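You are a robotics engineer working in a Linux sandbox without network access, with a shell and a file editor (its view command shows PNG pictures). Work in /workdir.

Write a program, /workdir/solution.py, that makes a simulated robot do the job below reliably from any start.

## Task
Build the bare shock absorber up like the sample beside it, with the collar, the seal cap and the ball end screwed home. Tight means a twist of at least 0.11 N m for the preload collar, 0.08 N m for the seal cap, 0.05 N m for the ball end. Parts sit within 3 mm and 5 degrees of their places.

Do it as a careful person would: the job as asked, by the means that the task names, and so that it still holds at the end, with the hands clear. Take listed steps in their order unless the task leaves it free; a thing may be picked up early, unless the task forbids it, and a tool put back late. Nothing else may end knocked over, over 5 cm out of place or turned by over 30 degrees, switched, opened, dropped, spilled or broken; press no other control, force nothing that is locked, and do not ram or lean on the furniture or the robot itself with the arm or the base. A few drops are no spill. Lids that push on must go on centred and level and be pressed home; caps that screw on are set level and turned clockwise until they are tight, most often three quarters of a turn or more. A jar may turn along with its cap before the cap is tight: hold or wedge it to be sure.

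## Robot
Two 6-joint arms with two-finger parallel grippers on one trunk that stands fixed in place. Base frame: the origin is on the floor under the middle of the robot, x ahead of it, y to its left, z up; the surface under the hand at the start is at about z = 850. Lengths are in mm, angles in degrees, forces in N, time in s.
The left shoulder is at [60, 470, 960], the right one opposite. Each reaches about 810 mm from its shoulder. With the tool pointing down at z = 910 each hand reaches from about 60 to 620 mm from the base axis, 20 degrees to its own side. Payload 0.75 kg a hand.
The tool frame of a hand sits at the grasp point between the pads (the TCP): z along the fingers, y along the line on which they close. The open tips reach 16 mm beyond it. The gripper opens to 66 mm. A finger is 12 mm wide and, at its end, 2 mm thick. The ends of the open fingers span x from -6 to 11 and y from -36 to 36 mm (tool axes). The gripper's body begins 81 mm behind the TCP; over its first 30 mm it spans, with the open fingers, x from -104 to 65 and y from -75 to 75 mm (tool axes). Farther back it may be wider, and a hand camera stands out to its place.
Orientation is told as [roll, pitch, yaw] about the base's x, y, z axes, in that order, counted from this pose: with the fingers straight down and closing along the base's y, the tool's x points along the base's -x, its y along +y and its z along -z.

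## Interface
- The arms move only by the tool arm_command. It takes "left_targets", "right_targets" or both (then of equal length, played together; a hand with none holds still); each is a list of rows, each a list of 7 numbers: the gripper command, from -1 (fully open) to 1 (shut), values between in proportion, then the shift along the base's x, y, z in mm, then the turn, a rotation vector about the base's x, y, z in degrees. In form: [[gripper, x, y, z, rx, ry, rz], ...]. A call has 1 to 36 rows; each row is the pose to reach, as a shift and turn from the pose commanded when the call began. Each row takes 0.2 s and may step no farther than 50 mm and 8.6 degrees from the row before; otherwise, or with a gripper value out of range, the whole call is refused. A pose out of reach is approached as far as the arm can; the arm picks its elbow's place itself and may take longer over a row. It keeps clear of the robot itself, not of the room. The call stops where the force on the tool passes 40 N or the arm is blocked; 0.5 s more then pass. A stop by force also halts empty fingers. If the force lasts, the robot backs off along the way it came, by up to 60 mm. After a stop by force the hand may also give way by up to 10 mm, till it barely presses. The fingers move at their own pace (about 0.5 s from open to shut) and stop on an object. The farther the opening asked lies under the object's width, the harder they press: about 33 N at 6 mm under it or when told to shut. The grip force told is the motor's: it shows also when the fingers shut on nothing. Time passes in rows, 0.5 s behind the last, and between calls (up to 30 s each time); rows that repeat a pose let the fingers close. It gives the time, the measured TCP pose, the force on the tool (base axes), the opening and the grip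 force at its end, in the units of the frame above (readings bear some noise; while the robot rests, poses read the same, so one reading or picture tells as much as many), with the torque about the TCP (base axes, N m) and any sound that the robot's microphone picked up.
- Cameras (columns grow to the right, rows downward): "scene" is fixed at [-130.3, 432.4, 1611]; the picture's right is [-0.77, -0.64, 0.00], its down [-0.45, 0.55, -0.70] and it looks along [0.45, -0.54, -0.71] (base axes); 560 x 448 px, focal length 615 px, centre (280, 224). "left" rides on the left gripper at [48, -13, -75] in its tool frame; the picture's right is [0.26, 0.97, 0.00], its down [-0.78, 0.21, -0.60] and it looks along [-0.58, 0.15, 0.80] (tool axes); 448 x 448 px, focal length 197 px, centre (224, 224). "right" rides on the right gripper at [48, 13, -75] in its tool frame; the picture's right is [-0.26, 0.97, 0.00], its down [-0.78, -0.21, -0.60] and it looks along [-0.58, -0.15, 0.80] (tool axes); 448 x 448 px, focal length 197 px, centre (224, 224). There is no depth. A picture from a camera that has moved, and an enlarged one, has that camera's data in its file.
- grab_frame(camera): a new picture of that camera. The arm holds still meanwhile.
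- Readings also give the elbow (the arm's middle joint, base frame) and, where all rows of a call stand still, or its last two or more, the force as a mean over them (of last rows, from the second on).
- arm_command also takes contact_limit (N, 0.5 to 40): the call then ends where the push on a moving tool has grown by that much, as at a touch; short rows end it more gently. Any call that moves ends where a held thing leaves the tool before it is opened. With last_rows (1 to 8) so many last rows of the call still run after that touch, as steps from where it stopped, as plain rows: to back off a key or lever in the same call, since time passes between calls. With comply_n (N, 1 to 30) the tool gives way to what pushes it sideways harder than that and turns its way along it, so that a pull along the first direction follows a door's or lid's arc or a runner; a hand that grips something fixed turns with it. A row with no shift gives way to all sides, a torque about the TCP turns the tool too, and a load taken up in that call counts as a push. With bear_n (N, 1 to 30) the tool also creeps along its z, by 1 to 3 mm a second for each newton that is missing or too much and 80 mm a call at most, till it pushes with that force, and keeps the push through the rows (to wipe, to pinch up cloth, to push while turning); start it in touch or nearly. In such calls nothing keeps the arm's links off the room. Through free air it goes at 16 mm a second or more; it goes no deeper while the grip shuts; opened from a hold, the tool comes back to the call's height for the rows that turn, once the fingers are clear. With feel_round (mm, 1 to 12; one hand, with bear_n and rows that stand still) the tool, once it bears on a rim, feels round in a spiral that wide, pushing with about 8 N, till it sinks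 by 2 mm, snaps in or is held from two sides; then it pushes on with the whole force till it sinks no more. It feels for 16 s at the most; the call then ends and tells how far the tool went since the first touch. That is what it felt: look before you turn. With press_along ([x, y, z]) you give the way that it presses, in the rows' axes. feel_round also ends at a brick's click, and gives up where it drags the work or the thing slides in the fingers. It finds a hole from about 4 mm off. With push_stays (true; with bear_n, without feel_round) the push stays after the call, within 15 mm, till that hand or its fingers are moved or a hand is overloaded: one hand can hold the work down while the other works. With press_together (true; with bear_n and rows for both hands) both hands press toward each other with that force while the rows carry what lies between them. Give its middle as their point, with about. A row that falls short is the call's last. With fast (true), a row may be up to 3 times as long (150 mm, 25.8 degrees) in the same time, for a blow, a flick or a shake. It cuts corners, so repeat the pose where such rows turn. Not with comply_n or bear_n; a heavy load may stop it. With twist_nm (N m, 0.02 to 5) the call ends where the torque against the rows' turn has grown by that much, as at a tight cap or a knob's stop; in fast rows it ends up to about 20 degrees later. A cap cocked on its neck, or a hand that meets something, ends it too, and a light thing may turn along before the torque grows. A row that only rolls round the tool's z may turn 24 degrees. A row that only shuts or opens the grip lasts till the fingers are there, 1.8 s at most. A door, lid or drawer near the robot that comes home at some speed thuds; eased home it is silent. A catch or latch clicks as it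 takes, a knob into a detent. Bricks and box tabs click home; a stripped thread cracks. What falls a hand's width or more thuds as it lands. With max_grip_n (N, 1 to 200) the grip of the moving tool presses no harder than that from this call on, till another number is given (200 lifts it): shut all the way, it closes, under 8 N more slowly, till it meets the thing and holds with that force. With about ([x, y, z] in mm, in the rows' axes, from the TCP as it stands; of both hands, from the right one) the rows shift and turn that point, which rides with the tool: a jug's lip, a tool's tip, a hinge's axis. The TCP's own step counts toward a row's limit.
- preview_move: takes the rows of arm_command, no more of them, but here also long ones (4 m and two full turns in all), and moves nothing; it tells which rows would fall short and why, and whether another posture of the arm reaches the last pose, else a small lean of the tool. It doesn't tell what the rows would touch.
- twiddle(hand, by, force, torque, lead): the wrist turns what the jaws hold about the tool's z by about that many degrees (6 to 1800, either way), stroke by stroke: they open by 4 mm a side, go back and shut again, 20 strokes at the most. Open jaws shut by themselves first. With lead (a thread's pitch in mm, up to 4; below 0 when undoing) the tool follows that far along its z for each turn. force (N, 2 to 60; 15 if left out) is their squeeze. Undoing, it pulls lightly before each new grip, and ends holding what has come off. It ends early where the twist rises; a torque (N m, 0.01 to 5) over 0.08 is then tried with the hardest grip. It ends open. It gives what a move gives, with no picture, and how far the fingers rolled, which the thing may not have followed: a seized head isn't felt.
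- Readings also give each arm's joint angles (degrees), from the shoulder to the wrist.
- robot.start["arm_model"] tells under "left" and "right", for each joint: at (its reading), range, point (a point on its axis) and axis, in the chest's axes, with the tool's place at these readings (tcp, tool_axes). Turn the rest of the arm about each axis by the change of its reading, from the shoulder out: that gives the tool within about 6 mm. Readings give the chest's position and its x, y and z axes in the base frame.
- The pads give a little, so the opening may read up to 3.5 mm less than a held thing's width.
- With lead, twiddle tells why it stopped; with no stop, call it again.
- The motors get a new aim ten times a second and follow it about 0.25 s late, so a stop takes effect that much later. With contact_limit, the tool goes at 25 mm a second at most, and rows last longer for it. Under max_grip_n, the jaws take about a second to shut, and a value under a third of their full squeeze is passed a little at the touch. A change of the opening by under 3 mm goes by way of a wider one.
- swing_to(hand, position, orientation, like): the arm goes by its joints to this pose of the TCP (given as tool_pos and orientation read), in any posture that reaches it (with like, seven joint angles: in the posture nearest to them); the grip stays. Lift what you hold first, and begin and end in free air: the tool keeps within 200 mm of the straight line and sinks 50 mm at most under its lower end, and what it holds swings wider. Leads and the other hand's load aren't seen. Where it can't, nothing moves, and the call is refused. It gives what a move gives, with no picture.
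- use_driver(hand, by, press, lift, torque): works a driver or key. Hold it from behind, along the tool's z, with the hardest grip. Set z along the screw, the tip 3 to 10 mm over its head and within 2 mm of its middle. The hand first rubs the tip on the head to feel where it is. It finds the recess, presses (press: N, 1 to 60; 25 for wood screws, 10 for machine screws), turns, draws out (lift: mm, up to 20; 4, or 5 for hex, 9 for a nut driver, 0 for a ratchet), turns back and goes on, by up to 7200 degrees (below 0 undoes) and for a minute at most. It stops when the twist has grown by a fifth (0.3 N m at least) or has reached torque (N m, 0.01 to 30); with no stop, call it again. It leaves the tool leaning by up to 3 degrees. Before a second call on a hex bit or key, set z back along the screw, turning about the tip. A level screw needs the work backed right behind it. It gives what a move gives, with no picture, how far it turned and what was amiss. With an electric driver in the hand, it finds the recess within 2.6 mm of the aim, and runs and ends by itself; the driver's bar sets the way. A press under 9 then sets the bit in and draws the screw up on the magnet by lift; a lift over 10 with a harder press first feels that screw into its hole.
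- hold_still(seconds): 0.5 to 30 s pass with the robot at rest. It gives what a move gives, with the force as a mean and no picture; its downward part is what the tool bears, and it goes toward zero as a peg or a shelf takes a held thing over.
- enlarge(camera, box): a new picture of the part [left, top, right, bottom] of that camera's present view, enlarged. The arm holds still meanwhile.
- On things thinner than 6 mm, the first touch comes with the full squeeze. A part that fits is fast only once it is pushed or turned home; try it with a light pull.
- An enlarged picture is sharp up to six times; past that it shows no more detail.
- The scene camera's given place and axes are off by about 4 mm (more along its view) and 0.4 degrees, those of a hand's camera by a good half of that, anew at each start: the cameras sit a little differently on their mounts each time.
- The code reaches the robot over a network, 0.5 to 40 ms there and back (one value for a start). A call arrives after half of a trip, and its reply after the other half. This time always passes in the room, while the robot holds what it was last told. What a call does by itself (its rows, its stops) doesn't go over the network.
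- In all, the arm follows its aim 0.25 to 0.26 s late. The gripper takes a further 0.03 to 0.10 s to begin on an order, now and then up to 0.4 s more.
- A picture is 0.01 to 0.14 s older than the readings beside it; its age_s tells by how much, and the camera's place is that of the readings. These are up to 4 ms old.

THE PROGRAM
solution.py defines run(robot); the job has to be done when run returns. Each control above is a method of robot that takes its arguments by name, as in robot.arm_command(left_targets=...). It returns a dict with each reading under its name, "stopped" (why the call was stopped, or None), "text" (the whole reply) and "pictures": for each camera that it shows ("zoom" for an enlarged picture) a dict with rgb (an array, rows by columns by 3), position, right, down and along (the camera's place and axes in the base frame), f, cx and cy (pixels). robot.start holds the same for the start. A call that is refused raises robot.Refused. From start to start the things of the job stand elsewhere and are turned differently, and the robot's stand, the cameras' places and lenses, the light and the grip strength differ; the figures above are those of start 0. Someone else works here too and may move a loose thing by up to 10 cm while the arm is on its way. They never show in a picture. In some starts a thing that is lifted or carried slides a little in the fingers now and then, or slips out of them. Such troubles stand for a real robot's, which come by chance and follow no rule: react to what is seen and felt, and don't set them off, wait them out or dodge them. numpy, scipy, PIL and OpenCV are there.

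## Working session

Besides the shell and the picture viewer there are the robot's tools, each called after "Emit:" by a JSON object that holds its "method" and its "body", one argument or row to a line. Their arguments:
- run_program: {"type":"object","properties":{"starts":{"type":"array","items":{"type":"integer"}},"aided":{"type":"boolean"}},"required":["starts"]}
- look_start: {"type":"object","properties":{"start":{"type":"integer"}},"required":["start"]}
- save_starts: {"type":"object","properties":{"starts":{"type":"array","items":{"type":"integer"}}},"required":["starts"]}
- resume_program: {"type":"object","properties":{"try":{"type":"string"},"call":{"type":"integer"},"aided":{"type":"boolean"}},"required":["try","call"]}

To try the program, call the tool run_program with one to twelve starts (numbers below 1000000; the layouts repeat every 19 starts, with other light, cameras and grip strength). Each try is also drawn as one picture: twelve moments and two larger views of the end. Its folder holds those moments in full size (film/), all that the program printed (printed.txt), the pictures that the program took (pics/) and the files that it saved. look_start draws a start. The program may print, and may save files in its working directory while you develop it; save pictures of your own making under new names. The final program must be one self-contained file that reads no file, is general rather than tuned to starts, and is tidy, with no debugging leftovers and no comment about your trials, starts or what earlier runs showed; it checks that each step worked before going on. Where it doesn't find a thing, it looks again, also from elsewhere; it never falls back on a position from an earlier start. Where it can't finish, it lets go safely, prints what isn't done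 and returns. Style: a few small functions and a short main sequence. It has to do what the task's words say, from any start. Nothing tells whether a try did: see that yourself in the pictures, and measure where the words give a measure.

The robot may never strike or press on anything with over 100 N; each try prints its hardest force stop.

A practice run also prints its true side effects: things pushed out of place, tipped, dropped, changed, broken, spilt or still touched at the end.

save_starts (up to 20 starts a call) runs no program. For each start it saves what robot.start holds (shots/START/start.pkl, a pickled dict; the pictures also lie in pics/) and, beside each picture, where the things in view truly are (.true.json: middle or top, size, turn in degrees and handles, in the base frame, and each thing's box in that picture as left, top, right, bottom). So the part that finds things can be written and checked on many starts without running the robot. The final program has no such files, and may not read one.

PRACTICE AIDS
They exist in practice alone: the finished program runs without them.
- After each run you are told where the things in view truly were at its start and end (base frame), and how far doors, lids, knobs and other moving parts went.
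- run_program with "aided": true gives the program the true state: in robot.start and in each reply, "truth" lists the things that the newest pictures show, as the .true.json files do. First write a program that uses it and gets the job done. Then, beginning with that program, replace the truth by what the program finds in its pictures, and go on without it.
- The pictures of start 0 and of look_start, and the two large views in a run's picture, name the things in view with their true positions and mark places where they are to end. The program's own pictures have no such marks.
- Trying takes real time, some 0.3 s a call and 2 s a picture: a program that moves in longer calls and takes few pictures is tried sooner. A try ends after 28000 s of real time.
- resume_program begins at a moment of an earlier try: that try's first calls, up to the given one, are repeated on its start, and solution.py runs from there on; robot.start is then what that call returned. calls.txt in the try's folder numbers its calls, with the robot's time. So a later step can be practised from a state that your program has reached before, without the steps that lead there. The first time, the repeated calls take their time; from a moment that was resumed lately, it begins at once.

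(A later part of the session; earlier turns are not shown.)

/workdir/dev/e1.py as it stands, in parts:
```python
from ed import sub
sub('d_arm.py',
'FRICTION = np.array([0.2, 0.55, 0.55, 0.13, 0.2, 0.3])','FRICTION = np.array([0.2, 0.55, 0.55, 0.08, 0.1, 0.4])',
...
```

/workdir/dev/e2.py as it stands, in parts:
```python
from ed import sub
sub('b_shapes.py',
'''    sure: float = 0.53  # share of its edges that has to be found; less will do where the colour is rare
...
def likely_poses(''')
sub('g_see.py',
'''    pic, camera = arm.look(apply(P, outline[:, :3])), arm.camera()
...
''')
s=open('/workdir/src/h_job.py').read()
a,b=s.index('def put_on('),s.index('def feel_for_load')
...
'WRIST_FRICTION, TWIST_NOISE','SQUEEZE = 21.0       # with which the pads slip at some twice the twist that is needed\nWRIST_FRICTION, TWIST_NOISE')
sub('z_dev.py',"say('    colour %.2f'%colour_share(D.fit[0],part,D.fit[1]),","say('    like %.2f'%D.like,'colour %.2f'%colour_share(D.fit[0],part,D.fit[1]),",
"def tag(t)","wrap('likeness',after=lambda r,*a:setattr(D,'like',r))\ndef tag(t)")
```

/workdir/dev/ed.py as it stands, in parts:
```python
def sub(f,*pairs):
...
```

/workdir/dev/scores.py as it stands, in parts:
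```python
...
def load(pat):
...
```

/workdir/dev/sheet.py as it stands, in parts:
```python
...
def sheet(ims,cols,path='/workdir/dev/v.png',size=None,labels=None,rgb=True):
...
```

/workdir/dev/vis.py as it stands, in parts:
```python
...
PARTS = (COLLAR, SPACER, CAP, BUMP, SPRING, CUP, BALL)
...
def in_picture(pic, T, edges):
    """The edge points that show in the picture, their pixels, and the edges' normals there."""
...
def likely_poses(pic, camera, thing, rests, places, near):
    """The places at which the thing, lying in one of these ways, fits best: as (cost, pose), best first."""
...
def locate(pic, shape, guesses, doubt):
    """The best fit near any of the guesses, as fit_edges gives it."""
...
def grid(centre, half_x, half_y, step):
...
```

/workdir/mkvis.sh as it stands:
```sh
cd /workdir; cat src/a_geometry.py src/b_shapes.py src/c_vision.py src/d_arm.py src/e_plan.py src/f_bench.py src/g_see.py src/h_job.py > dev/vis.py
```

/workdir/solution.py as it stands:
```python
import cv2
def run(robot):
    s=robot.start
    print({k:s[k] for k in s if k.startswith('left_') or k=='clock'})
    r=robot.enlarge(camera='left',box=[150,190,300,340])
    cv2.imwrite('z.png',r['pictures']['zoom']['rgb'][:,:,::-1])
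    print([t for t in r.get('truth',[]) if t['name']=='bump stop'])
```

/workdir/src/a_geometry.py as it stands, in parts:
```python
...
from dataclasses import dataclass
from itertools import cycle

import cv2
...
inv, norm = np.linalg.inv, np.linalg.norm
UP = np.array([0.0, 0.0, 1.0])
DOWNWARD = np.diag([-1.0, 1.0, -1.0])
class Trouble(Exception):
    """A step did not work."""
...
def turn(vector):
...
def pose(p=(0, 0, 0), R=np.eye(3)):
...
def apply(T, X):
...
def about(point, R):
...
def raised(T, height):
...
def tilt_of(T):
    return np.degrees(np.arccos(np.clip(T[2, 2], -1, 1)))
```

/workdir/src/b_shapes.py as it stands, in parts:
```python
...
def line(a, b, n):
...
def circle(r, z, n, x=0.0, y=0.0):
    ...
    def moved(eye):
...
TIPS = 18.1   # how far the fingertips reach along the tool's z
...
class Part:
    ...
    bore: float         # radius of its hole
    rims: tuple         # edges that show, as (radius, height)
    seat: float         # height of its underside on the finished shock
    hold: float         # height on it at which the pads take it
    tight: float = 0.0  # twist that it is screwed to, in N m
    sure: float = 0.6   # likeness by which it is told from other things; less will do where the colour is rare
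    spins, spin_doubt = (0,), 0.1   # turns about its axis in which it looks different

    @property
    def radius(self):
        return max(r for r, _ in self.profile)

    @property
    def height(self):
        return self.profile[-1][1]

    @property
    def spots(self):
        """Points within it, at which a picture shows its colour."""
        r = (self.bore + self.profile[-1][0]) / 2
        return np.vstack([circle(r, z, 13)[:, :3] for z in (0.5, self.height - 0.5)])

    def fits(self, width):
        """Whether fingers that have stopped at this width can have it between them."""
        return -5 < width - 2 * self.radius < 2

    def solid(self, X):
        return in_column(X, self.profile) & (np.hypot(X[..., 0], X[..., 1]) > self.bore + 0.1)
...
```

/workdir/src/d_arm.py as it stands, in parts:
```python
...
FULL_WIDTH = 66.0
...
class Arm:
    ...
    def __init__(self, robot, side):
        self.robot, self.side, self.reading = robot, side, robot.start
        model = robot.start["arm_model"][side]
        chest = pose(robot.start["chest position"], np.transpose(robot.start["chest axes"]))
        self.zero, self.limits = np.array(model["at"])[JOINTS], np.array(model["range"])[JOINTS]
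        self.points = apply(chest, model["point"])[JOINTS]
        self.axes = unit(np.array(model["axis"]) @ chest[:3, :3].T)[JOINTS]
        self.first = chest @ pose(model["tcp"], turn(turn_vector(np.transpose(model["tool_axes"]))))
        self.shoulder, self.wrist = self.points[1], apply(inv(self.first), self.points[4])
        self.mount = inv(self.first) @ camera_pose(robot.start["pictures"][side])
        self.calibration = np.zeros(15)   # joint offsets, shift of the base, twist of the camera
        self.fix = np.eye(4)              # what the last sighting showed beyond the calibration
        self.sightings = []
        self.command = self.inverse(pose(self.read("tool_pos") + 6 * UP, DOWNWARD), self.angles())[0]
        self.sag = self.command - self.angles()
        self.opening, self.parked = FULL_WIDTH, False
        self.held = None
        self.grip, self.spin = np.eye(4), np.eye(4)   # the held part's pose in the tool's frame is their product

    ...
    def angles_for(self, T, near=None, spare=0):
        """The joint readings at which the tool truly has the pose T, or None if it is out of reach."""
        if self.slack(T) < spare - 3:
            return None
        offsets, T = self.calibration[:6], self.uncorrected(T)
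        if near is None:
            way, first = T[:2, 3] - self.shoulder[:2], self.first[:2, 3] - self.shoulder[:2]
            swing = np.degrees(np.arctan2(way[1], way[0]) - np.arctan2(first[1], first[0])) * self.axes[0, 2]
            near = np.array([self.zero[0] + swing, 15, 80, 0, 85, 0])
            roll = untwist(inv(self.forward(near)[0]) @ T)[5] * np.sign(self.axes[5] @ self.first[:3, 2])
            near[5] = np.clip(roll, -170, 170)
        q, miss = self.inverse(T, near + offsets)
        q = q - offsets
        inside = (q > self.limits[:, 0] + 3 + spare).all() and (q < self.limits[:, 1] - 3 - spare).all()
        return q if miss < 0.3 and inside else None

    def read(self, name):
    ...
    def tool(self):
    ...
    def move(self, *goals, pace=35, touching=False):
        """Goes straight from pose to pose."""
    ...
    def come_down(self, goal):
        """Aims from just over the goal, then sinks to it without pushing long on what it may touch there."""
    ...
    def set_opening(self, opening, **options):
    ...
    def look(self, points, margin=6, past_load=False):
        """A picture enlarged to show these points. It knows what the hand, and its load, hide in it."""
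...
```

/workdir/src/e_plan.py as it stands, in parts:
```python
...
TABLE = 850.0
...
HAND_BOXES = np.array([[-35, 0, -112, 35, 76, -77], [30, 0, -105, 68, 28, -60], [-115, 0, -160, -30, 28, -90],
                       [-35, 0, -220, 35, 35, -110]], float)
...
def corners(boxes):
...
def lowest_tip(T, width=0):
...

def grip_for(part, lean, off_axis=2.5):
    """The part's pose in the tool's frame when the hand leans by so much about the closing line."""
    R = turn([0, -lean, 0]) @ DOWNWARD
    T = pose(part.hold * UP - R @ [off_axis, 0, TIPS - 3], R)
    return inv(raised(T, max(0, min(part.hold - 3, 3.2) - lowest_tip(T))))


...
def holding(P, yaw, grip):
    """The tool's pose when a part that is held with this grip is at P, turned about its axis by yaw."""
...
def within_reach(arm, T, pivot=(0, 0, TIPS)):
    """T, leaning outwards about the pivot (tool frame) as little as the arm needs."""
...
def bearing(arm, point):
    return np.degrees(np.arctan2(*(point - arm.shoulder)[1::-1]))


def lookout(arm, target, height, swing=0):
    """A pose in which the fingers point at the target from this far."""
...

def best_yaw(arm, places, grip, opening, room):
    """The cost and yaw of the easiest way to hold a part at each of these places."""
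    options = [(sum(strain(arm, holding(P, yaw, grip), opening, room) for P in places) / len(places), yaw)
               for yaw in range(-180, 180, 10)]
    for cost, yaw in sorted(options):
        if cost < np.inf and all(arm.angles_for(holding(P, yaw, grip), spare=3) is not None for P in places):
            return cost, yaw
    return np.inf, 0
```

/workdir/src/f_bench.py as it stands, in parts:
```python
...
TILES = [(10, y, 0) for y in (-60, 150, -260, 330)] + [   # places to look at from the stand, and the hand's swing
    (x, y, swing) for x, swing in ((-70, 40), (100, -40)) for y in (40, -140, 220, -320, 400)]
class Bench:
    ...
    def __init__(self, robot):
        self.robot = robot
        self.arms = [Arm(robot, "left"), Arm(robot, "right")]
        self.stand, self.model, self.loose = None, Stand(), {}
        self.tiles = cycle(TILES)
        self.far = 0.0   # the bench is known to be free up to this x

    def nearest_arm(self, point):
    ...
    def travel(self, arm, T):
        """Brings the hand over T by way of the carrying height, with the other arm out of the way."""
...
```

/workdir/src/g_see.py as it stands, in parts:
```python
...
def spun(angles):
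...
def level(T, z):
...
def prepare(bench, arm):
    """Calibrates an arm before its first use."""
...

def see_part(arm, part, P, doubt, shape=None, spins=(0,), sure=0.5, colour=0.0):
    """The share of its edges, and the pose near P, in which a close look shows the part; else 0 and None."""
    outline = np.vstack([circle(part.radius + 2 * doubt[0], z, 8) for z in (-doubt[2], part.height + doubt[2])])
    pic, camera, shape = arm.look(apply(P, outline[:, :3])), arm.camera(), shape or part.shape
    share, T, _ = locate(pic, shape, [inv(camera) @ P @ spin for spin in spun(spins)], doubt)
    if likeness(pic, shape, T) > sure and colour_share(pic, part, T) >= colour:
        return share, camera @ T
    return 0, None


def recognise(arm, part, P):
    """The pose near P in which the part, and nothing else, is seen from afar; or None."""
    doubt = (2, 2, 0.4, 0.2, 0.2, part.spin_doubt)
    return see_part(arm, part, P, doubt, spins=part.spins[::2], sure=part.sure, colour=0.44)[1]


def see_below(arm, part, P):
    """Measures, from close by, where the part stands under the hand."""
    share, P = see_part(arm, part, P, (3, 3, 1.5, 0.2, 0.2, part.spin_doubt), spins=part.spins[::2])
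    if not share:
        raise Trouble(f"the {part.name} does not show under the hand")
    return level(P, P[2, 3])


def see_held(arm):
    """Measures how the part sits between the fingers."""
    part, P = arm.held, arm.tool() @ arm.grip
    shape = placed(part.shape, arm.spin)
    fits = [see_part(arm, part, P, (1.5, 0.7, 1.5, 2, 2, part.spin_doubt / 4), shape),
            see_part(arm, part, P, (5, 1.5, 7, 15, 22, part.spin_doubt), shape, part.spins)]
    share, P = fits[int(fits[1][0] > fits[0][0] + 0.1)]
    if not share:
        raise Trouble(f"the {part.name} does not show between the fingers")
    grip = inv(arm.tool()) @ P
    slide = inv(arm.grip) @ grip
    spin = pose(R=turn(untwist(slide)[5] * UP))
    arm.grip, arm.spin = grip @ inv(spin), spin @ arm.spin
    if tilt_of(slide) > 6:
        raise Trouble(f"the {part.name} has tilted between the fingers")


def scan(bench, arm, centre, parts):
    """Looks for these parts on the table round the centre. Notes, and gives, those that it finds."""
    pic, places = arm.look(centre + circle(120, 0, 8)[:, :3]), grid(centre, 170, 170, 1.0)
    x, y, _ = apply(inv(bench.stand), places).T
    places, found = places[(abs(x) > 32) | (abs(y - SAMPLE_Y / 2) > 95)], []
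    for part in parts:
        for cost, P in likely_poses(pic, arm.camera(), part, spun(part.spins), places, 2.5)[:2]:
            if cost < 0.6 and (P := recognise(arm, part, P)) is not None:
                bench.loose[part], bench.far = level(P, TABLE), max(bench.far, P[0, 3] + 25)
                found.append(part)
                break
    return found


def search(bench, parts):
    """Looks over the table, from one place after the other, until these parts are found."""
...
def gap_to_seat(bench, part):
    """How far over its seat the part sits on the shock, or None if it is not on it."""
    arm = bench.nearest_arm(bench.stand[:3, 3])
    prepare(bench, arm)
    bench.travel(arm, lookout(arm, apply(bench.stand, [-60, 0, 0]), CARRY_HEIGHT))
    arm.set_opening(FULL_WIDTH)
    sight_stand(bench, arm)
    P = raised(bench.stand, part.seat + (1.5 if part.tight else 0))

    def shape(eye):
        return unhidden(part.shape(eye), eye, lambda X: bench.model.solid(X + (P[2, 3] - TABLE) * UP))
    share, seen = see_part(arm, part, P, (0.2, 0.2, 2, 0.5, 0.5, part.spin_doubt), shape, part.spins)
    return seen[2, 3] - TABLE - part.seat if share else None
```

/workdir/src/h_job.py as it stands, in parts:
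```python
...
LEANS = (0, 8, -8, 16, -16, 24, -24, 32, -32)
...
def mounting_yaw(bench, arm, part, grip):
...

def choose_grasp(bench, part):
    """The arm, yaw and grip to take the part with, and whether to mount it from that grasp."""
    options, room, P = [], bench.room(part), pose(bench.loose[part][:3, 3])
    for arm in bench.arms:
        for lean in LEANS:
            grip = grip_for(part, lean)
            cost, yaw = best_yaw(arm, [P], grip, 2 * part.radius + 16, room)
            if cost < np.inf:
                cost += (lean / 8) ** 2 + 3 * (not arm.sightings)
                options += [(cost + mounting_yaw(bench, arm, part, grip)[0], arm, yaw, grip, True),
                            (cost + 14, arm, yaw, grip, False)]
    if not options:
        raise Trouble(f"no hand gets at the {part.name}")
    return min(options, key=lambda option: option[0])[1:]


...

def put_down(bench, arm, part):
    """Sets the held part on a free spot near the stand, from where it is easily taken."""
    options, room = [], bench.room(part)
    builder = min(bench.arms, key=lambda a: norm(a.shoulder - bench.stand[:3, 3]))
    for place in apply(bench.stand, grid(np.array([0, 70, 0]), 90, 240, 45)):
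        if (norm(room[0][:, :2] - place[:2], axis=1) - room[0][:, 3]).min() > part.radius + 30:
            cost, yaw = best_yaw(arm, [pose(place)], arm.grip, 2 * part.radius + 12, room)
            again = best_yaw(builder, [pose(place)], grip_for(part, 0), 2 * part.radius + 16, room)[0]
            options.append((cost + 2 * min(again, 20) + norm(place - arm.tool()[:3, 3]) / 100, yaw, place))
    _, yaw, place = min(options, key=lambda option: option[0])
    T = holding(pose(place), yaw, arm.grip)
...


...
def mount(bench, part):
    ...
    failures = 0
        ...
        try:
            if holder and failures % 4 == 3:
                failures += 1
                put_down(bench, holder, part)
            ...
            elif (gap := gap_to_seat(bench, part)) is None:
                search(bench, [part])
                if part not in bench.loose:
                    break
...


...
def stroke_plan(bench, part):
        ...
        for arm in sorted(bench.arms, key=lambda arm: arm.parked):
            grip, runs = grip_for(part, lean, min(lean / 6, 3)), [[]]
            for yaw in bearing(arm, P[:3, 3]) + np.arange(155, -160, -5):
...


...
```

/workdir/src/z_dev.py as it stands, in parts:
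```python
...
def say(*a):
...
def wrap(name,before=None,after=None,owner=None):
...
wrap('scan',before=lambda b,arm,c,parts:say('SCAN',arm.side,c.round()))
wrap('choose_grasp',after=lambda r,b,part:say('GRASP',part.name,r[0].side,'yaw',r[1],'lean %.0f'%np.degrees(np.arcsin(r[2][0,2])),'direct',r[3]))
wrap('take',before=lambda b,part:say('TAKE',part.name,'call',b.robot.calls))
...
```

View /workdir/runs/033_start3003/z.png

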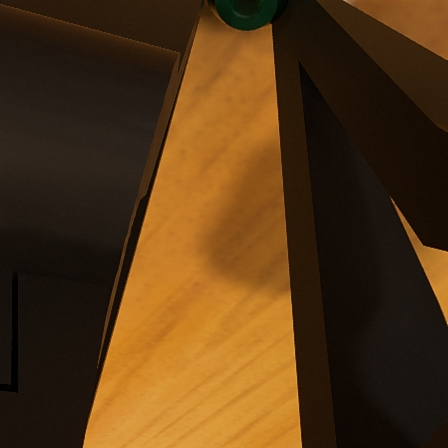

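```bash
cd /workdir; cp solution_032.py solution.py; grep -h TRIAL runs/031_start*/log.txt | cut -c1-120 | head -130
```

```text
  67.0 TRIAL 1 7.2 8 low 3.8 w 12.2 g 22 slide 0.1 -0.0 1.2 -0.1 0.2 true 1
  85.7 TRIAL 2 7.2 8 low 1.5 w 12.8 g 22 slide 0.5 -0.0 1.4 0.9 -0.2 true 1
 105.2 TRIAL 3 7.2 8 low 4.2 w 12.8 g 16 slide 0.2 0.0 1.1 0.1 0.3 true 1
 121.8 TRIAL 12 7.2 8 low 1.3 w 12.5 g 12 slide 0.2 -0.0 1.2 -0.2 0.9 true 1
 145.9 TRIAL 1 7.2 -16 low 4.5 w 13.0 g 22 slide 0.5 -0.1 0.9 -3.0 -0.6 true 5
 164.9 TRIAL 2 7.2 -16 low 3.7 w 13.3 g 22 slide -0.3 0.0 1.2 0.3 -0.1 true 0
 184.8 TRIAL 3 7.2 -16 low 2.0 w 13.0 g 15 slide 0.1 0.0 0.6 0.0 -0.1 true 1
 201.8 TRIAL 12 7.2 -16 low 1.6 w 12.8 g 10 slide -0.5 0.0 0.9 0.5 0.0 true 1
 229.2 TRIAL 1 7.2 16 low 1.5 w 12.2 g 20 slide -0.9 -0.1 0.5 -1.9 0.2 true 2
 255.1 TRIAL 2 7.2 16 low 1.3 w 12.8 g 20 slide -0.4 -0.0 0.6 -0.1 0.2 true 0
 276.0 TRIAL 3 7.2 16 low 1.1 w 12.8 g 22 slide -0.5 -0.1 -0.8 -0.0 0.4 true 0
 294.8 TRIAL 12 7.2 16 low 2.9 w 12.5 g 11 slide -0.2 -0.1 2.1 -1.1 0.2 true 1
 323.8 TRIAL 1 7.2 0 low 4.3 w 12.8 g 22 slide -0.3 -0.2 1.3 -2.4 0.3 true 3
 343.1 TRIAL 2 7.2 0 low 5.6 w 12.8 g 20 slide 0.1 0.1 0.7 0.5 0.0 true 1
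 362.1 TRIAL 3 7.2 0 low 5.8 w 12.8 g 16 slide 0.6 -0.1 0.9 -1.3 -0.1 true 2
 379.0 TRIAL 12 7.2 0 low 1.0 w 12.5 g 12 slide 0.2 -0.0 0.6 -2.3 0.0 true 3
 398.7 TRIAL 1 7.2 0 low 5.5 w 12.2 g 20 slide 0.3 -0.2 1.0 -2.3 -0.0 true 2
 420.2 TRIAL 2 7.2 0 low 2.4 w 12.8 g 20 slide 0.4 -0.0 0.8 -1.1 -0.0 true 1
 438.6 TRIAL 3 7.2 0 low 1.2 w 12.8 g 16 slide 0.5 0.1 1.3 1.1 0.2 true 2
 459.3 TRIAL 12 7.2 0 low 3.7 w 12.5 g 12 slide 0.5 0.1 0.8 3.4 0.1 true 4
 482.6 TRIAL 1 7.2 -16 low 3.3 w 12.8 g 22 slide 0.4 0.1 0.9 0.3 -0.2 true 1
 503.6 TRIAL 2 7.2 -16 low 3.7 w 13.3 g 22 slide 0.9 -0.1 1.1 -3.1 -0.4 true 4
 522.6 TRIAL 3 7.2 -16 low 3.4 w 12.8 g 16 slide 1.2 0.1 1.0 0.8 -0.6 true 1
 540.3 TRIAL 12 7.2 -16 low 5.7 w 12.5 g 12 slide 0.7 0.0 1.9 -1.6 -0.4 true 3
 564.7 TRIAL 1 7.2 0 low 3.4 w 12.5 g 20 slide -0.9 0.2 0.9 2.3 0.1 true 3
 583.7 TRIAL 2 7.2 0 low 3.7 w 13.0 g 18 slide -0.7 -0.0 1.2 -0.1 0.7 true 1
 602.7 TRIAL 3 7.2 0 low 3.4 w 13.6 g 18 slide 0.2 0.5 2.6 10.0 0.4 true 10
 620.8 TRIAL 12 7.2 0 low 3.2 w 12.5 g 13 slide 0.7 -0.2 0.5 -2.9 -0.2 true 4
 652.4 TRIAL 1 7.2 16 low 2.4 w 13.0 g 22 slide -0.3 0.0 0.4 0.8 0.1 true 1
 673.6 TRIAL 2 7.2 16 low 6.4 w 12.8 g 20 slide -2.0 -0.1 1.0 -1.2 0.2 true 1
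 695.7 TRIAL 3 7.2 16 low 1.2 w 12.8 g 15 slide -0.3 -0.0 0.7 -0.2 0.4 true 0
 714.3 TRIAL 12 7.2 16 low 2.2 w 12.8 g 11 slide -0.4 0.1 2.2 4.3 -0.2 true 6
 158.5 TRIAL 1 7.2 -8 low 2.5 w 12.7 g 33 slide 0.3 0.5 1.2 1.4 -0.1 true 2
 180.0 TRIAL 2 7.2 -8 low 5.6 w 13.3 g 28 slide -0.6 0.4 0.6 0.6 -0.2 true 1
 203.3 TRIAL 3 7.2 -8 low 3.3 w 13.3 g 16 slide 1.6 0.2 1.0 -2.5 -0.5 true 3
 220.5 TRIAL 12 7.2 -8 low 4.7 w 12.7 g 10 slide 1.6 0.3 1.5 -1.5 -0.3 true 2
 242.0 TRIAL 1 7.2 -16 low 2.3 w 12.4 g 31 slide 1.1 0.3 2.5 -3.9 0.2 true 5
 263.2 TRIAL 2 7.2 -16 low 2.1 w 12.7 g 30 slide 0.0 0.4 0.7 0.3 0.0 true 0
 283.2 TRIAL 3 7.2 -16 low 3.5 w 12.7 g 17 slide -0.2 0.3 1.6 -1.5 -1.0 true 3
 301.6 TRIAL 12 7.2 -16 low 3.2 w 12.7 g 10 slide -0.3 0.3 1.4 -1.2 0.3 true 2
 325.2 TRIAL 1 7.2 0 low 1.8 w 12.1 g 29 slide 0.5 0.4 1.0 -0.7 0.0 true 1
 344.6 TRIAL 2 7.2 0 low 2.2 w 12.7 g 31 slide 0.0 0.4 -0.1 2.1 -0.5 true 2
 364.4 TRIAL 3 7.2 0 low 3.2 w 12.7 g 18 slide 0.0 0.3 0.4 -0.3 0.1 true 1
 381.8 TRIAL 12 7.2 0 low 2.1 w 12.7 g 10 slide 0.2 0.4 0.2 0.1 0.0 true 0
 404.3 TRIAL 1 7.2 -16 low 2.5 w 12.1 g 30 slide 0.1 0.3 1.0 0.3 -0.1 true 0
 429.2 TRIAL 2 7.2 -16 low 2.3 w 12.7 g 33 slide -0.2 0.3 0.7 0.1 -0.1 true 1
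 446.5 TRIAL 3 7.2 -16 low 2.1 w 12.7 g 17 slide 0.2 0.4 0.4 0.2 0.0 true 0
 464.5 TRIAL 12 7.2 -16 low 5.9 w 12.7 g 10 slide -0.0 0.3 0.9 -4.3 -0.7 true 7
 487.8 TRIAL 1 7.2 16 low 4.8 w 12.1 g 29 slide -1.0 0.1 0.7 -2.3 0.3 true 3
 508.2 TRIAL 2 7.2 16 low 2.0 w 12.7 g 33 slide -0.2 0.3 0.8 -0.7 0.1 true 0
 530.6 TRIAL 3 7.2 16 low 1.6 w 12.7 g 16 slide -0.1 0.3 0.3 -0.3 0.2 true 0
 549.2 TRIAL 12 7.2 16 low 1.8 w 12.7 g 10 slide 0.2 0.3 1.1 -1.3 0.2 true 1
 578.9 TRIAL 1 7.2 0 low 1.8 w 12.1 g 29 slide 0.4 0.3 0.7 -0.0 0.0 true 0
 601.5 TRIAL 2 7.2 0 low 6.1 w 13.0 g 33 slide 0.0 -0.1 1.3 -5.7 0.9 true 6
 624.5 TRIAL 3 7.2 0 low 3.6 w 12.7 g 17 slide 1.0 0.3 1.1 -1.7 -0.1 true 2
 642.3 TRIAL 12 7.2 0 low 4.4 w 12.7 g 11 slide -0.3 0.2 0.3 -3.1 0.2 true 4
 663.6 TRIAL 1 7.2 -16 low 3.1 w 12.1 g 31 slide -0.2 0.3 1.4 -1.7 -0.2 true 3
 684.0 TRIAL 2 7.2 -16 low 2.3 w 12.7 g 32 slide -0.0 0.3 0.8 0.2 -0.0 true 0
 702.9 TRIAL 3 7.2 -16 low 2.2 w 12.7 g 15 slide -0.0 0.4 1.4 1.8 -0.2 true 2
 723.0 TRIAL 12 7.2 -16 low 2.0 w 12.4 g 12 slide -0.1 0.4 0.6 0.3 -0.3 true 1
 744.8 TRIAL 1 7.2 -8 low 5.2 w 12.1 g 29 slide -0.1 0.7 1.1 4.5 -0.2 true 4
 768.2 TRIAL 2 7.2 -8 low 1.9 w 13.0 g 30 slide -0.5 0.1 2.0 -6.8 0.4 true 7
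 789.2 TRIAL 3 7.2 -8 low 3.9 w 12.4 g 18 slide 0.0 0.3 1.5 -1.6 -0.0 true 2
 807.0 TRIAL 12 7.2 -8 low 5.7 w 12.7 g 10 slide -0.0 0.8 1.5 5.9 -0.1 true 6
  93.9 TRIAL 1 7.2 -8 low 4.7 w 12.5 g 33 slide -0.1 0.3 2.6 1.9 0.4 true 2
 114.1 TRIAL 2 7.2 -8 low 3.7 w 12.9 g 31 slide 0.4 0.3 1.0 2.0 0.0 true 2
 131.1 TRIAL 3 7.2 -8 low 2.0 w 12.7 g 17 slide -0.6 0.1 0.4 -2.2 0.3 true 2
 146.6 TRIAL 12 7.2 -8 low 2.1 w 12.7 g 10 slide -0.0 0.2 0.5 0.0 -0.0 true 0
 155.1 TRIAL failed the bump stop does not show under the hand
 198.0 TRIAL 2 7.2 -8 low 3.1 w 12.8 g 31 slide 0.4 0.3 1.3 1.6 -0.4 true 2
 215.8 TRIAL 3 7.2 -8 low 2.4 w 12.8 g 16 slide 0.3 0.3 0.9 1.5 -0.2 true 2
 232.1 TRIAL 12 7.2 -8 low 2.4 w 12.5 g 13 slide 0.5 0.3 1.3 1.9 -0.0 true 3
 256.1 TRIAL 1 7.2 -16 low 3.9 w 12.3 g 29 slide -0.2 0.3 1.5 1.4 0.8 true 2
 274.4 TRIAL 2 7.2 -16 low 2.0 w 14.1 g 33 slide -0.0 0.8 2.4 9.7 -0.1 true 10
 296.1 TRIAL 3 7.2 -16 low 3.8 w 12.9 g 16 slide -0.3 0.1 1.5 -2.4 0.2 true 3
 312.8 TRIAL 12 7.2 -16 low 1.8 w 12.8 g 11 slide 0.5 0.3 0.7 1.4 -0.4 true 2
 333.4 TRIAL 1 7.2 -16 low 2.9 w 12.2 g 28 slide 0.8 0.3 1.5 1.4 -0.1 true 2
 352.2 TRIAL 2 7.2 -16 low 1.9 w 12.7 g 30 slide -0.1 0.2 0.7 -0.1 0.2 true 1
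 373.3 TRIAL 3 7.2 -16 low 4.1 w 13.5 g 16 slide 0.2 0.8 2.3 10.4 -0.0 true 11
 393.7 TRIAL 12 7.2 -16 low 1.9 w 12.7 g 11 slide -0.0 0.2 0.9 1.5 -0.3 true 2
 418.2 TRIAL 1 7.2 8 low 4.9 w 12.0 g 33 slide 0.4 0.1 0.7 -0.4 0.1 true 1
 436.8 TRIAL 2 7.2 8 low 1.5 w 12.7 g 33 slide 0.2 0.2 0.8 0.4 0.2 true 1
 455.2 TRIAL 3 7.2 8 low 2.4 w 12.7 g 15 slide -0.1 0.1 0.4 -1.6 -1.1 true 2
 473.4 TRIAL 12 7.2 8 low 1.6 w 13.2 g 11 slide 0.5 -0.2 1.2 -8.7 -0.1 true 9
 495.1 TRIAL 1 7.2 8 low 3.8 w 12.1 g 30 slide 0.1 0.2 1.5 1.2 0.0 true 2
 514.9 TRIAL 2 7.2 8 low 4.8 w 12.8 g 30 slide 0.7 -0.0 1.6 -3.3 -0.0 true 4
 534.0 TRIAL 3 7.2 8 low 4.8 w 12.7 g 17 slide 0.6 0.0 1.9 -3.7 0.1 true 4
 552.3 TRIAL 12 7.2 8 low 2.5 w 12.7 g 11 slide -1.5 0.1 0.6 -3.3 -0.8 true 4
 580.6 TRIAL 1 7.2 0 low 2.9 w 12.1 g 33 slide 0.3 0.1 0.8 -1.9 -0.1 true 2
 602.9 TRIAL 2 7.2 0 low 3.2 w 12.7 g 33 slide -0.1 0.2 0.7 -1.2 0.1 true 1
 620.7 TRIAL 3 7.2 0 low 2.5 w 12.7 g 15 slide -0.1 0.2 0.8 -0.8 0.0 true 1
 637.0 TRIAL 12 7.2 0 low 2.6 w 12.7 g 11 slide 0.2 0.2 0.9 -0.7 0.0 true 1
 660.2 TRIAL 1 7.2 -16 low 4.3 w 12.2 g 30 slide 1.1 0.1 1.2 -1.8 0.2 true 2
 681.4 TRIAL 2 7.2 -16 low 4.4 w 12.8 g 29 slide -0.5 0.2 1.9 -2.1 0.1 true 3
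 700.9 TRIAL 3 7.2 -16 low 4.2 w 12.7 g 16 slide 0.7 0.3 2.0 1.5 -0.7 true 2
 718.1 TRIAL 12 7.2 -16 low 1.7 w 12.7 g 11 slide 0.0 0.2 0.9 -0.2 0.6 true 1
  93.6 TRIAL failed the bump stop does not show under the hand
 132.1 TRIAL 1 7.2 -8 low 3.3 w 12.6 g 29 slide -0.9 -0.2 2.2 0.7 0.3 true 1
 155.8 TRIAL 2 7.2 -8 low 4.4 w 12.6 g 26 slide 0.7 -0.2 1.4 1.5 -0.2 true 0
 176.2 TRIAL 3 7.2 -8 low 1.8 w 12.6 g 15 slide -0.4 -0.3 1.1 0.3 -0.0 true 1
 197.6 TRIAL 12 7.2 -8 low 4.8 w 12.6 g 10 slide -0.8 -0.4 2.9 -2.7 0.4 true 5
 233.3 TRIAL 1 7.2 16 low 1.7 w 12.6 g 29 slide -0.4 -0.3 0.6 -0.8 0.3 true 1
 253.3 TRIAL 2 7.2 16 low 1.5 w 13.2 g 26 slide 0.4 -0.3 0.3 0.1 -0.2 true 1
 274.2 TRIAL 3 7.2 16 low 3.4 w 12.6 g 17 slide 1.2 -0.2 1.1 1.1 -0.4 true 1
 295.7 TRIAL 12 7.2 16 low 1.5 w 12.6 g 10 slide -0.1 -0.2 1.1 -0.1 -0.4 true 1
 326.1 TRIAL 1 7.2 -16 low 2.5 w 12.8 g 29 slide -0.1 -0.4 1.4 -1.4 0.2 true 4
 349.1 TRIAL 2 7.2 -16 low 1.9 w 13.7 g 29 slide -0.5 -0.2 0.9 2.8 0.3 true 2
 371.7 TRIAL 3 7.2 -16 low 2.0 w 14.1 g 15 slide -0.1 -0.8 2.7 -10.2 0.2 true 11
 371.7 TRIAL failed the right arm does not reach [285.  76. 875.]
 414.1 TRIAL 12 7.2 -16 low 2.9 w 13.2 g 11 slide 0.6 -0.2 0.8 1.6 -0.1 true 2
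```

```bash
cd /workdir; python - <<'EOF'
import pickle,glob,numpy as np
s=pickle.load(open('shots/0/start.pkl','rb')); print(s['arm_model']['left']['range'])
Q=[]
for f in glob.glob('runs/02[4-9]_start*/plays.pkl'):
    for p in pickle.load(open(f,'rb')): Q.append(p['q'])
Q=np.array(Q); print(len(Q)); print(np.percentile(Q,[0,0.1,1,50,99,99.9,100],axis=0).round(1))
EOF
cat dev/planchk.py | head -60; cat dev/sheet.py
```

```text
[[-175.0, 175.0], [-104.0, 70.0], [0.0, 0.0], [2.0, 178.0], [-175.0, 175.0], [-105.0, 126.0], [-175.0, 175.0]]
11006
[[ -18.7  -30.4   25.4  -34.6   28.3 -161.9]
 [  -4.2  -25.9   28.8  -34.2   31.6 -157.8]
 [  -0.7  -23.9   32.9  -31.    45.4 -157. ]
 [  53.2   35.9   51.3   -0.7   89.8    1.6]
 [  67.3   53.9  124.1   12.2  111.5  157.1]
 [  70.7   58.   142.5   20.6  117.5  157.6]
 [  73.8   59.8  143.4   29.2  122.1  157.8]]
from vis import *; import vis,pickle,glob
class R: pass
for s in (0,1,2,3,4,5,6,7,8,10,14,16,17):
    f=f'/workdir/shots/{s}/start.pkl'
    try: r=R(); r.start=pickle.load(open(f,'rb'))
    except: continue
    b=Bench(r); break
for x,y in ((325,130),(325,30),(375,80),(375,-20),(375,-120),(425,30),(425,-20),(325,-120),(375,-270),(425,130)):
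    b.stand=pose([x,y,850]); b.far=x+130; out=[]
    for w in (None,40):
      for p in (COLLAR,CAP,BALL):
        vis.STROKE_OPENING=w or 2*p.radius+9
        try: a,l,g,f0,f1=stroke_plan(b,p); out.append(f'{a.side[0]} {l} {f0-f1:.0f}')
        except Trouble: out.append('none')
      out.append('|')
    print(x,y,out)
import cv2,numpy as np
def sheet(ims,cols,path='/workdir/dev/v.png',size=None,labels=None,rgb=True):
    out=[]
    for i,im in enumerate(ims):
        im=np.ascontiguousarray(im[:,:,::-1] if rgb else im)
        h,w=size or ims[0].shape[:2]
        if im.shape[:2]!=(h,w):
            k=min(h/im.shape[0],w/im.shape[1]); im=cv2.resize(im,(int(im.shape[1]*k),int(im.shape[0]*k)),interpolation=cv2.INTER_AREA if k<1 else cv2.INTER_CUBIC)
            c=np.zeros((h,w,3),np.uint8); c[:im.shape[0],:im.shape[1]]=im; im=c
        cv2.putText(im,str(labels[i] if labels else i),(3,14),0,0.5,(0,255,0),1); out.append(im)
    while len(out)%cols: out.append(np.zeros_like(out[0]))
    cv2.imwrite(path,np.vstack([np.hstack(out[i:i+cols]) for i in range(0,len(out),cols)]))
```

```bash
cd /workdir; cp -r src src_bak32; cd dev; cat > /tmp/edit1.py <<'EOF'
from ed import sub
sub('a_geometry.py',
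"from itertools import cycle\n", "from itertools import cycle, product\n",
"""    return np.degrees(np.arccos(np.clip(T[2, 2], -1, 1)))
""", """    return np.degrees(np.arccos(np.clip(T[2, 2], -1, 1)))


def heading(way):
    return np.degrees(np.arctan2(way[1], way[0]))


def lies(P):
    return tilt_of(P) > 50
""")
sub('b_shapes.py',
'''    def fits(self, width):''', '''    @property
    def on_side(self):
        """Its pose when it lies along x with its middle over the origin."""
        return pose([-self.height / 2, 0, self.radius], turn([0, 90, 0]))

    def footing(self, P):
        """The level frame under it when it has the pose P; x runs along it if it lies on its side."""
        if not lies(P):
            return pose(P[:3, 3])
        return pose(apply(P, self.height / 2 * UP) - self.radius * UP, turn(heading(P[:3, 2]) * UP))

    def fits(self, width):''')
sub('d_arm.py',
"""        self.points = apply(chest""", """        self.limits[4, 0] = 16   # with the wrist straight, its joints cannot follow a path
        self.points = apply(chest""",
"""            swing = np.degrees(np.arctan2(way[1], way[0]) - np.arctan2(first[1], first[0])) * self.axes[0, 2]
            near = np.array([self.zero[0] + swing, 15, 80, 0, 85, 0])""",
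"""            near = np.array([self.zero[0] + (heading(way) - heading(first)) * self.axes[0, 2], 15, 80, 0, 85, 0])""")
sub('e_plan.py',
'''def grip_for(part, lean, off_axis=2.5):
    """The part's pose in the tool's frame when the hand leans by so much about the closing line."""
    R = turn([0, -lean, 0]) @ DOWNWARD
    T = pose(part.hold * UP - R @ [off_axis, 0, TIPS - 3], R)
    return inv(raised(T, max(0, min(part.hold - 3, 3.2) - lowest_tip(T))))
''', '''def grip_for(hold, lean, off_axis=2.5):
    """A part's footing in the tool's frame, when it is taken at this height by a hand that leans by so much."""
    R = turn([0, -lean, 0]) @ DOWNWARD
    T = pose(hold * UP - R @ [off_axis, 0, TIPS - 3], R)
    return inv(raised(T, max(0, min(hold - 3, 3.2) - lowest_tip(T))))
''',
"    return np.degrees(np.arctan2(*(point - arm.shoulder)[1::-1]))", "    return heading(point - arm.shoulder)",
"def best_yaw(arm, places, grip, opening, room):", "def best_yaw(arm, places, grip, opening, room, yaws=range(-180, 180, 10)):",
"""len(places), yaw)
               for yaw in range(-180, 180, 10)]""", """len(places), yaw)
               for yaw in yaws]""")
sub('f_bench.py',
"        self.tiles = cycle(TILES)\n", "        self.tiles = cycle(TILES)\n        self.lost = set()   # parts that have gone missing, and may have fallen over\n")
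sub('g_see.py',
'''def see_part(arm, part, P, doubt, shape=None, spins=(0,), sure=0.5, colour=0.0):
    """The share of its edges, and the pose near P, in which a close look shows the part; else 0 and None."""
    outline = np.vstack([circle(part.radius + 2 * doubt[0], z, 8) for z in (-doubt[2], part.height + doubt[2])])
    pic, camera, shape = arm.look(apply(P, outline[:, :3])), arm.camera(), shape or part.shape
    share, T, _ = locate(pic, shape, [inv(camera) @ P @ spin for spin in spun(spins)], doubt)
''', '''def see_part(arm, part, P, doubt, shape=None, ways=(np.eye(4),), sure=0.5, colour=0.0):
    """The share of its edges, and the pose near P, in which a close look shows the part; else 0 and None."""
    outline = np.vstack([circle(part.radius + 2 * doubt[0], z, 8) for z in (-doubt[2], part.height + doubt[2])])
    pic, camera, shape = arm.look(apply(P, outline[:, :3])), arm.camera(), shape or part.shape
    share, T, _ = locate(pic, shape, [inv(camera) @ P @ way for way in ways], doubt)
''',
'''    doubt = (2, 2, 0.4, 0.2, 0.2, part.spin_doubt)
    return see_part(arm, part, P, doubt, spins=part.spins[::2], sure=part.sure, colour=0.44)[1]
''', '''    doubt, ways = (2, 2, 0.4, 0.2, 0.2, part.spin_doubt), spun(part.spins[::2])
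    if lies(P):
        doubt, flip = (2, 2, 2, 6, 6, part.spin_doubt), about(part.height / 2 * UP, turn([180, 0, 0]))
        ways += [flip @ way for way in ways]
    return see_part(arm, part, P, doubt, ways=ways, sure=part.sure, colour=0.44)[1]
''',
'''    """Measures, from close by, where the part stands under the hand."""
    share, P = see_part(arm, part, P, (3, 3, 1.5, 0.2, 0.2, part.spin_doubt), spins=part.spins[::2])
    if not share:
        raise Trouble(f"the {part.name} does not show under the hand")
    return level(P, P[2, 3])
''', '''    """Measures, from close by, where the part is under the hand."""
    doubt = (2.5, 2.5, 3, 4, 4) if lies(P) else (3, 3, 1.5, 0.2, 0.2)
    share, P = see_part(arm, part, P, (*doubt, part.spin_doubt), ways=spun(part.spins[::2]))
    if not share:
        raise Trouble(f"the {part.name} does not show under the hand")
    return P if lies(P) else level(P, P[2, 3])
''',
"(5, 1.5, 7, 15, 22, part.spin_doubt), shape, part.spins)]", "(5, 1.5, 7, 15, 22, part.spin_doubt), shape, spun(part.spins))]",
"0.5, 0.5, part.spin_doubt), shape, part.spins)", "0.5, 0.5, part.spin_doubt), shape, spun(part.spins))",
'''def scan(bench, arm, centre, parts):''', '''def find_in(bench, arm, pic, part, places):
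    """The pose in which the picture shows the part at one of these places, or None."""
    standing = spun(part.spins)
    lying = [yaw @ part.on_side @ spin for yaw in spun(range(0, 360, 10)) for spin in standing[::4]]
    for rests in (standing, lying) if part in bench.lost else (standing,):
        for cost, P in likely_poses(pic, arm.camera(), part, rests, places, 2.5)[:2]:
            if cost < 0.6 and (P := recognise(arm, part, P)) is not None:
                return P if lies(P) else level(P, TABLE)
    return None


def scan(bench, arm, centre, parts):''',
'''        for cost, P in likely_poses(pic, arm.camera(), part, spun(part.spins), places, 2.5)[:2]:
            if cost < 0.6 and (P := recognise(arm, part, P)) is not None:
                bench.loose[part], bench.far = level(P, TABLE), max(bench.far, P[0, 3] + 25)
                found.append(part)
                break
''', '''        if (P := find_in(bench, arm, pic, part, places)) is not None:
            bench.loose[part] = P
            found.append(part)
            if part not in bench.lost:
                bench.far = max(bench.far, P[0, 3] + 25)
''')
s=open('/workdir/src/h_job.py').read()
a=s.index('def choose_grasp'); b=s.index('def put_down')
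new='''def upright_grasps(bench, arm, part):
    """Ways to take a standing part, as (cost, hand, frame, direct). The poses are those, on the part's footing, of
    the hand and of the frame by which it is set down; direct tells that the part is mounted from this grasp."""
    footing, room = part.footing(bench.loose[part]), bench.room(part)
    for lean in LEANS:
        grip = grip_for(part.hold, lean)
        cost, yaw = best_yaw(arm, [footing], grip, 2 * part.radius + 16, room)
        if cost < np.inf:
            cost, frame = cost + (lean / 8) ** 2, pose(R=turn(yaw * UP))
            yield cost + mounting_yaw(bench, arm, part, grip)[0], frame @ inv(grip), frame, True
            yield cost + 14, frame @ inv(grip), frame, False


def righting_grasps(bench, arm, part):
    """The same for a lying part. It is set down as nearly upright as the table allows, and tips onto its foot."""
    footing, room = part.footing(bench.loose[part]), bench.room(part)
    toppling = heading([part.height, 2 * part.radius])
    for lean, yaw in product(LEANS, (0, 180)):
        grip = grip_for(part.radius, lean)
        cost = best_yaw(arm, [footing], grip, 2 * part.radius + 16, room, [yaw])[0] + (lean / 8) ** 2
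        for tilt in range(0, 91, 5) if cost < np.inf else ():
            hand, frame = holding(np.eye(4), yaw, grip), part.on_side @ about([part.radius, 0, 0], turn([0, -tilt, 0]))
            if apply(inv(frame) @ hand, corners(HAND_BOXES))[:, 2].min() > 15:
                yield cost + 100 * (tilt / toppling) ** 2, hand, frame, False


def choose_grasp(bench, part, arms):
    """The easiest grasp of the part, as (arm, hand, frame, direct)."""
    grasps = righting_grasps if lies(bench.loose[part]) else upright_grasps
    options = [(cost + 3 * (not arm.sightings), arm, *grasp) for arm in arms for cost, *grasp in grasps(bench, arm, part)]
    if not options:
        raise Trouble(f"no hand gets at the {part.name}")
    return min(options, key=lambda option: option[0])[1:]


def approach(bench, part):
    """Brings a hand over the part, and follows if the part has been moved. Gives the grasp."""
    for swing, back in ((0, 25), (50, 60), (-50, 0), (0, 70), (30, 25)):
        before = {p: p.footing(P)[:3, 3] for p, P in bench.loose.items()}
        arm = choose_grasp(bench, part, bench.arms)[0]
        prepare(bench, arm)
        bench.travel(arm, lookout(arm, before[part] - [back, 0, 0], 200, swing))
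        arm.set_opening(FULL_WIDTH)
        found = scan(bench, arm, before[part], list(before))
        if part in found and all(norm(p.footing(bench.loose[p])[:3, 3] - before[p]) < 12 for p in found):
            return choose_grasp(bench, part, [arm])
    del bench.loose[part]
    raise Trouble(f"the {part.name} is no longer where it was")


def take(bench, part):
    arm, hand, frame, direct = approach(bench, part)
    P, arm.opening = bench.loose[part], 2 * part.radius + 16
    bench.travel(arm, part.footing(P) @ hand)
    arm.move(within_reach(arm, raised(part.footing(P) @ hand, part.height - part.hold + 25)))
    P = see_below(arm, part, P)
    arm.come_down(part.footing(P) @ hand)
    arm.set_opening(0, max_grip_n=7)   # a gentle touch first, which does not tip the part
    if not part.fits(arm.set_opening(0, max_grip_n=200)):
        arm.set_opening(2 * part.radius + 16)
        raise Trouble(f"the fingers missed the {part.name}")
    frame = part.footing(P) @ frame
    arm.held, arm.grip, arm.spin = part, inv(arm.tool()) @ frame, inv(frame) @ P
    arm.grip[1, 3] = 0
    del bench.loose[part]
    if not direct:
        put_down(bench, arm, part)


'''
open('/workdir/src/h_job.py','w').write(s[:a]+new+s[b:])
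sub('h_job.py',
"grip_for(part, 0), 2", "grip_for(part.hold, 0), 2",
"grip_for(part, lean, min(lean / 6, 3))", "grip_for(part.hold, lean, min(lean / 6, 3))",
"if holder and failures % 4 == 3:\n                failures += 1", "if holder and (failures % 4 == 3 or tilt_of(holder.spin) > 1):\n                failures += 1",
"                search(bench, [part])\n", "                bench.lost.add(part)\n                search(bench, [part])\n")
sub('z_dev.py',
"""wrap('choose_grasp',after=lambda r,b,part:say('GRASP',part.name,r[0].side,'yaw',r[1],'lean %.0f'%np.degrees(np.arcsin(r[2][0,2])),'direct',r[3]))""",
"""wrap('choose_grasp',after=lambda r,b,part,arms:say('GRASP',part.name,r[0].side,'yaw %.0f'%heading(-r[1][:3,0]),'lean %.0f'%np.degrees(np.arcsin(-r[1][2,0])),'direct',r[3],'lies',lies(b.loose[part]),'tilt %.0f'%(90-tilt_of(r[2]))))""")
EOF
python /tmp/edit1.py; cd ..; grep -n "about(" src/*.py | grep -v "^src/exp"
```

```text
src/a_geometry.py:61:def about(point, R):
src/d_arm.py:43:            T = T @ about(point, R)
src/e_plan.py:68:        leaning = about(point, turn(lean * axis)) @ TTraceback (most recent call last):
  File "/tmp/edit1.py", line 1, in <module>
    from ed import sub
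ModuleNotFoundError: No module named 'ed'
```

```bash
cd /workdir/dev; PYTHONPATH=. python /tmp/edit1.py; cd ..; bash mkvis.sh; cat mkvis.sh; cat > dev/test_lying.py <<'EOF'
from vis import *; import vis,pickle,glob,time
from sheet import sheet
class FakeArm:
    def __init__(s,d): s.d=d; s.pic=dict(d['pic'])
    def camera(s): return s.d['tool']@s.d['lens']
    def look(s,*a,**k): return s.pic
class B: lost=set(PARTS)
ims=[];labels=[]
def draw(pic, T, shape):
    im = pic['rgb'].copy()
    for u, v in in_picture(pic, T, shape(inv(T)[:3, 3]))[1]: im[int(v):int(v)+2, int(u):int(u)+2] = (0,255,0)
    return im
_l=vis.likeness; L=[]
def lk(*a): r=_l(*a); L.append(round(r,2)); return r
vis.likeness=lk
for f in sorted(glob.glob('/workdir/runs/023_start*/t*.pkl')):
    d=pickle.load(open(f,'rb'))
    if not d['tag'].startswith('lying'): continue
    part=next(p for p in PARTS if p.name==d['tag'][6:]); t=d['truth'][part.name]
    arm=FakeArm(d); c=np.array(t['centre'])*[1,1,0]+[0,0,TABLE]; t0=time.time(); L.clear()
    P=find_in(B,arm,arm.pic,part,grid(c,30,30,0.5))
    print(f[-17:],part.name,t['centre'],t['yaw'],t['tilt'],L,P is not None and (apply(P,part.height/2*UP).round(),round(heading(P[:3,2])),round(tilt_of(P))),'%.1fs'%(time.time()-t0))
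    ims.append(draw(arm.pic,inv(arm.camera())@P,part.shape) if P is not None else arm.pic['rgb']); labels.append(f[-12:-4])
sheet(ims,6,size=(256,256),labels=labels)
EOF
cd dev; python test_lying.py
```

```text
cd /workdir; cat src/a_geometry.py src/b_shapes.py src/c_vision.py src/d_arm.py src/e_plan.py src/f_bench.py src/g_see.py src/h_job.py > dev/vis.py
start228/t028.pkl spacer ring [453.0, -20.0, 864.0] -39.0 90 [np.float64(0.81)] (array([461., -27., 863.]), -129, 89) 1.9s
start228/t029.pkl spacer ring [453.0, -20.0, 864.0] -39.0 90 [np.float64(0.84)] (array([460., -27., 863.]), -129, 89) 2.6s
start228/t030.pkl spacer ring [453.0, -20.0, 864.0] -39.0 90 [np.float64(0.82)] (array([460., -27., 864.]), 51, 91) 2.0s
start228/t037.pkl bump stop [318.0, 207.0, 856.0] -135.0 90 [] False 0.8s
start228/t038.pkl bump stop [318.0, 207.0, 856.0] -135.0 90 [np.float64(0.62)] (array([326., 200., 856.]), -45, 92) 1.1s
start228/t039.pkl bump stop [318.0, 207.0, 856.0] -135.0 90 [] False 0.8s
start231/t029.pkl seal cap [373.0, 343.0, 856.0] -99.0 180 [] False 2.0s
start231/t030.pkl seal cap [373.0, 343.0, 856.0] -99.0 180 [] False 1.6s
start231/t031.pkl seal cap [373.0, 343.0, 856.0] -99.0 180 [] False 1.7s
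start231/t038.pkl shock spring [149.0, 89.0, 845.0] -158.0 90 [] False 1.5s
start231/t039.pkl shock spring [149.0, 89.0, 845.0] -158.0 90 [] False 1.5s
start231/t040.pkl shock spring [149.0, 89.0, 845.0] -158.0 90 [] False 1.6s
start231/t047.pkl ball end [497.0, -121.0, 856.0] -22.0 87 [np.float64(0.75)] (array([ 510., -123.,  857.]), -24, 86) 6.0s
start231/t048.pkl ball end [497.0, -121.0, 856.0] -22.0 87 [np.float64(0.67)] (array([ 504., -121.,  864.]), 53, 0) 1.1s
start231/t049.pkl ball end [497.0, -121.0, 856.0] -22.0 87 [np.float64(0.73)] (array([ 509., -125.,  855.]), -32, 98) 6.4s
start234/t037.pkl shock spring [461.0, -90.0, 863.0] 37.0 90 [np.float64(0.74)] (array([468., -90., 863.]), 127, 90) 3.4s
start234/t038.pkl shock spring [461.0, -90.0, 863.0] 37.0 90 [] False 1.6s
start234/t039.pkl shock spring [461.0, -90.0, 863.0] 37.0 90 [np.float64(0.68)] (array([468., -90., 863.]), -53, 90) 3.3s
start236/t029.pkl seal cap [341.0, 328.0, 860.0] 66.0 90 [] False 2.5s
start236/t030.pkl seal cap [341.0, 328.0, 860.0] 66.0 90 [] False 1.4s
start236/t031.pkl seal cap [341.0, 328.0, 860.0] 66.0 90 [] False 1.7s
start236/t039.pkl shock spring [366.0, -156.0, 863.0] -112.0 90 [np.float64(0.8)] (array([ 365., -156.,  863.]), 159, 90) 3.2s
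start236/t040.pkl shock spring [366.0, -156.0, 863.0] -112.0 90 [np.float64(0.78)] (array([ 366., -156.,  864.]), 158, 90) 3.3s
start236/t041.pkl shock spring [366.0, -156.0, 863.0] -112.0 90 [np.float64(0.85)] (array([ 366., -156.,  863.]), -22, 90) 3.0s
start236/t047.pkl ball end [272.0, 204.0, 855.0] 160.0 97 [np.float64(0.76)] (array([267., 203., 856.]), 71, 90) 3.4s
start236/t048.pkl ball end [272.0, 204.0, 855.0] 160.0 97 [np.float64(0.83)] (array([267., 203., 856.]), 69, 98) 3.4s
start236/t049.pkl ball end [272.0, 204.0, 855.0] 160.0 97 [np.float64(0.84)] (array([267., 203., 856.]), 71, 93) 3.5s
```

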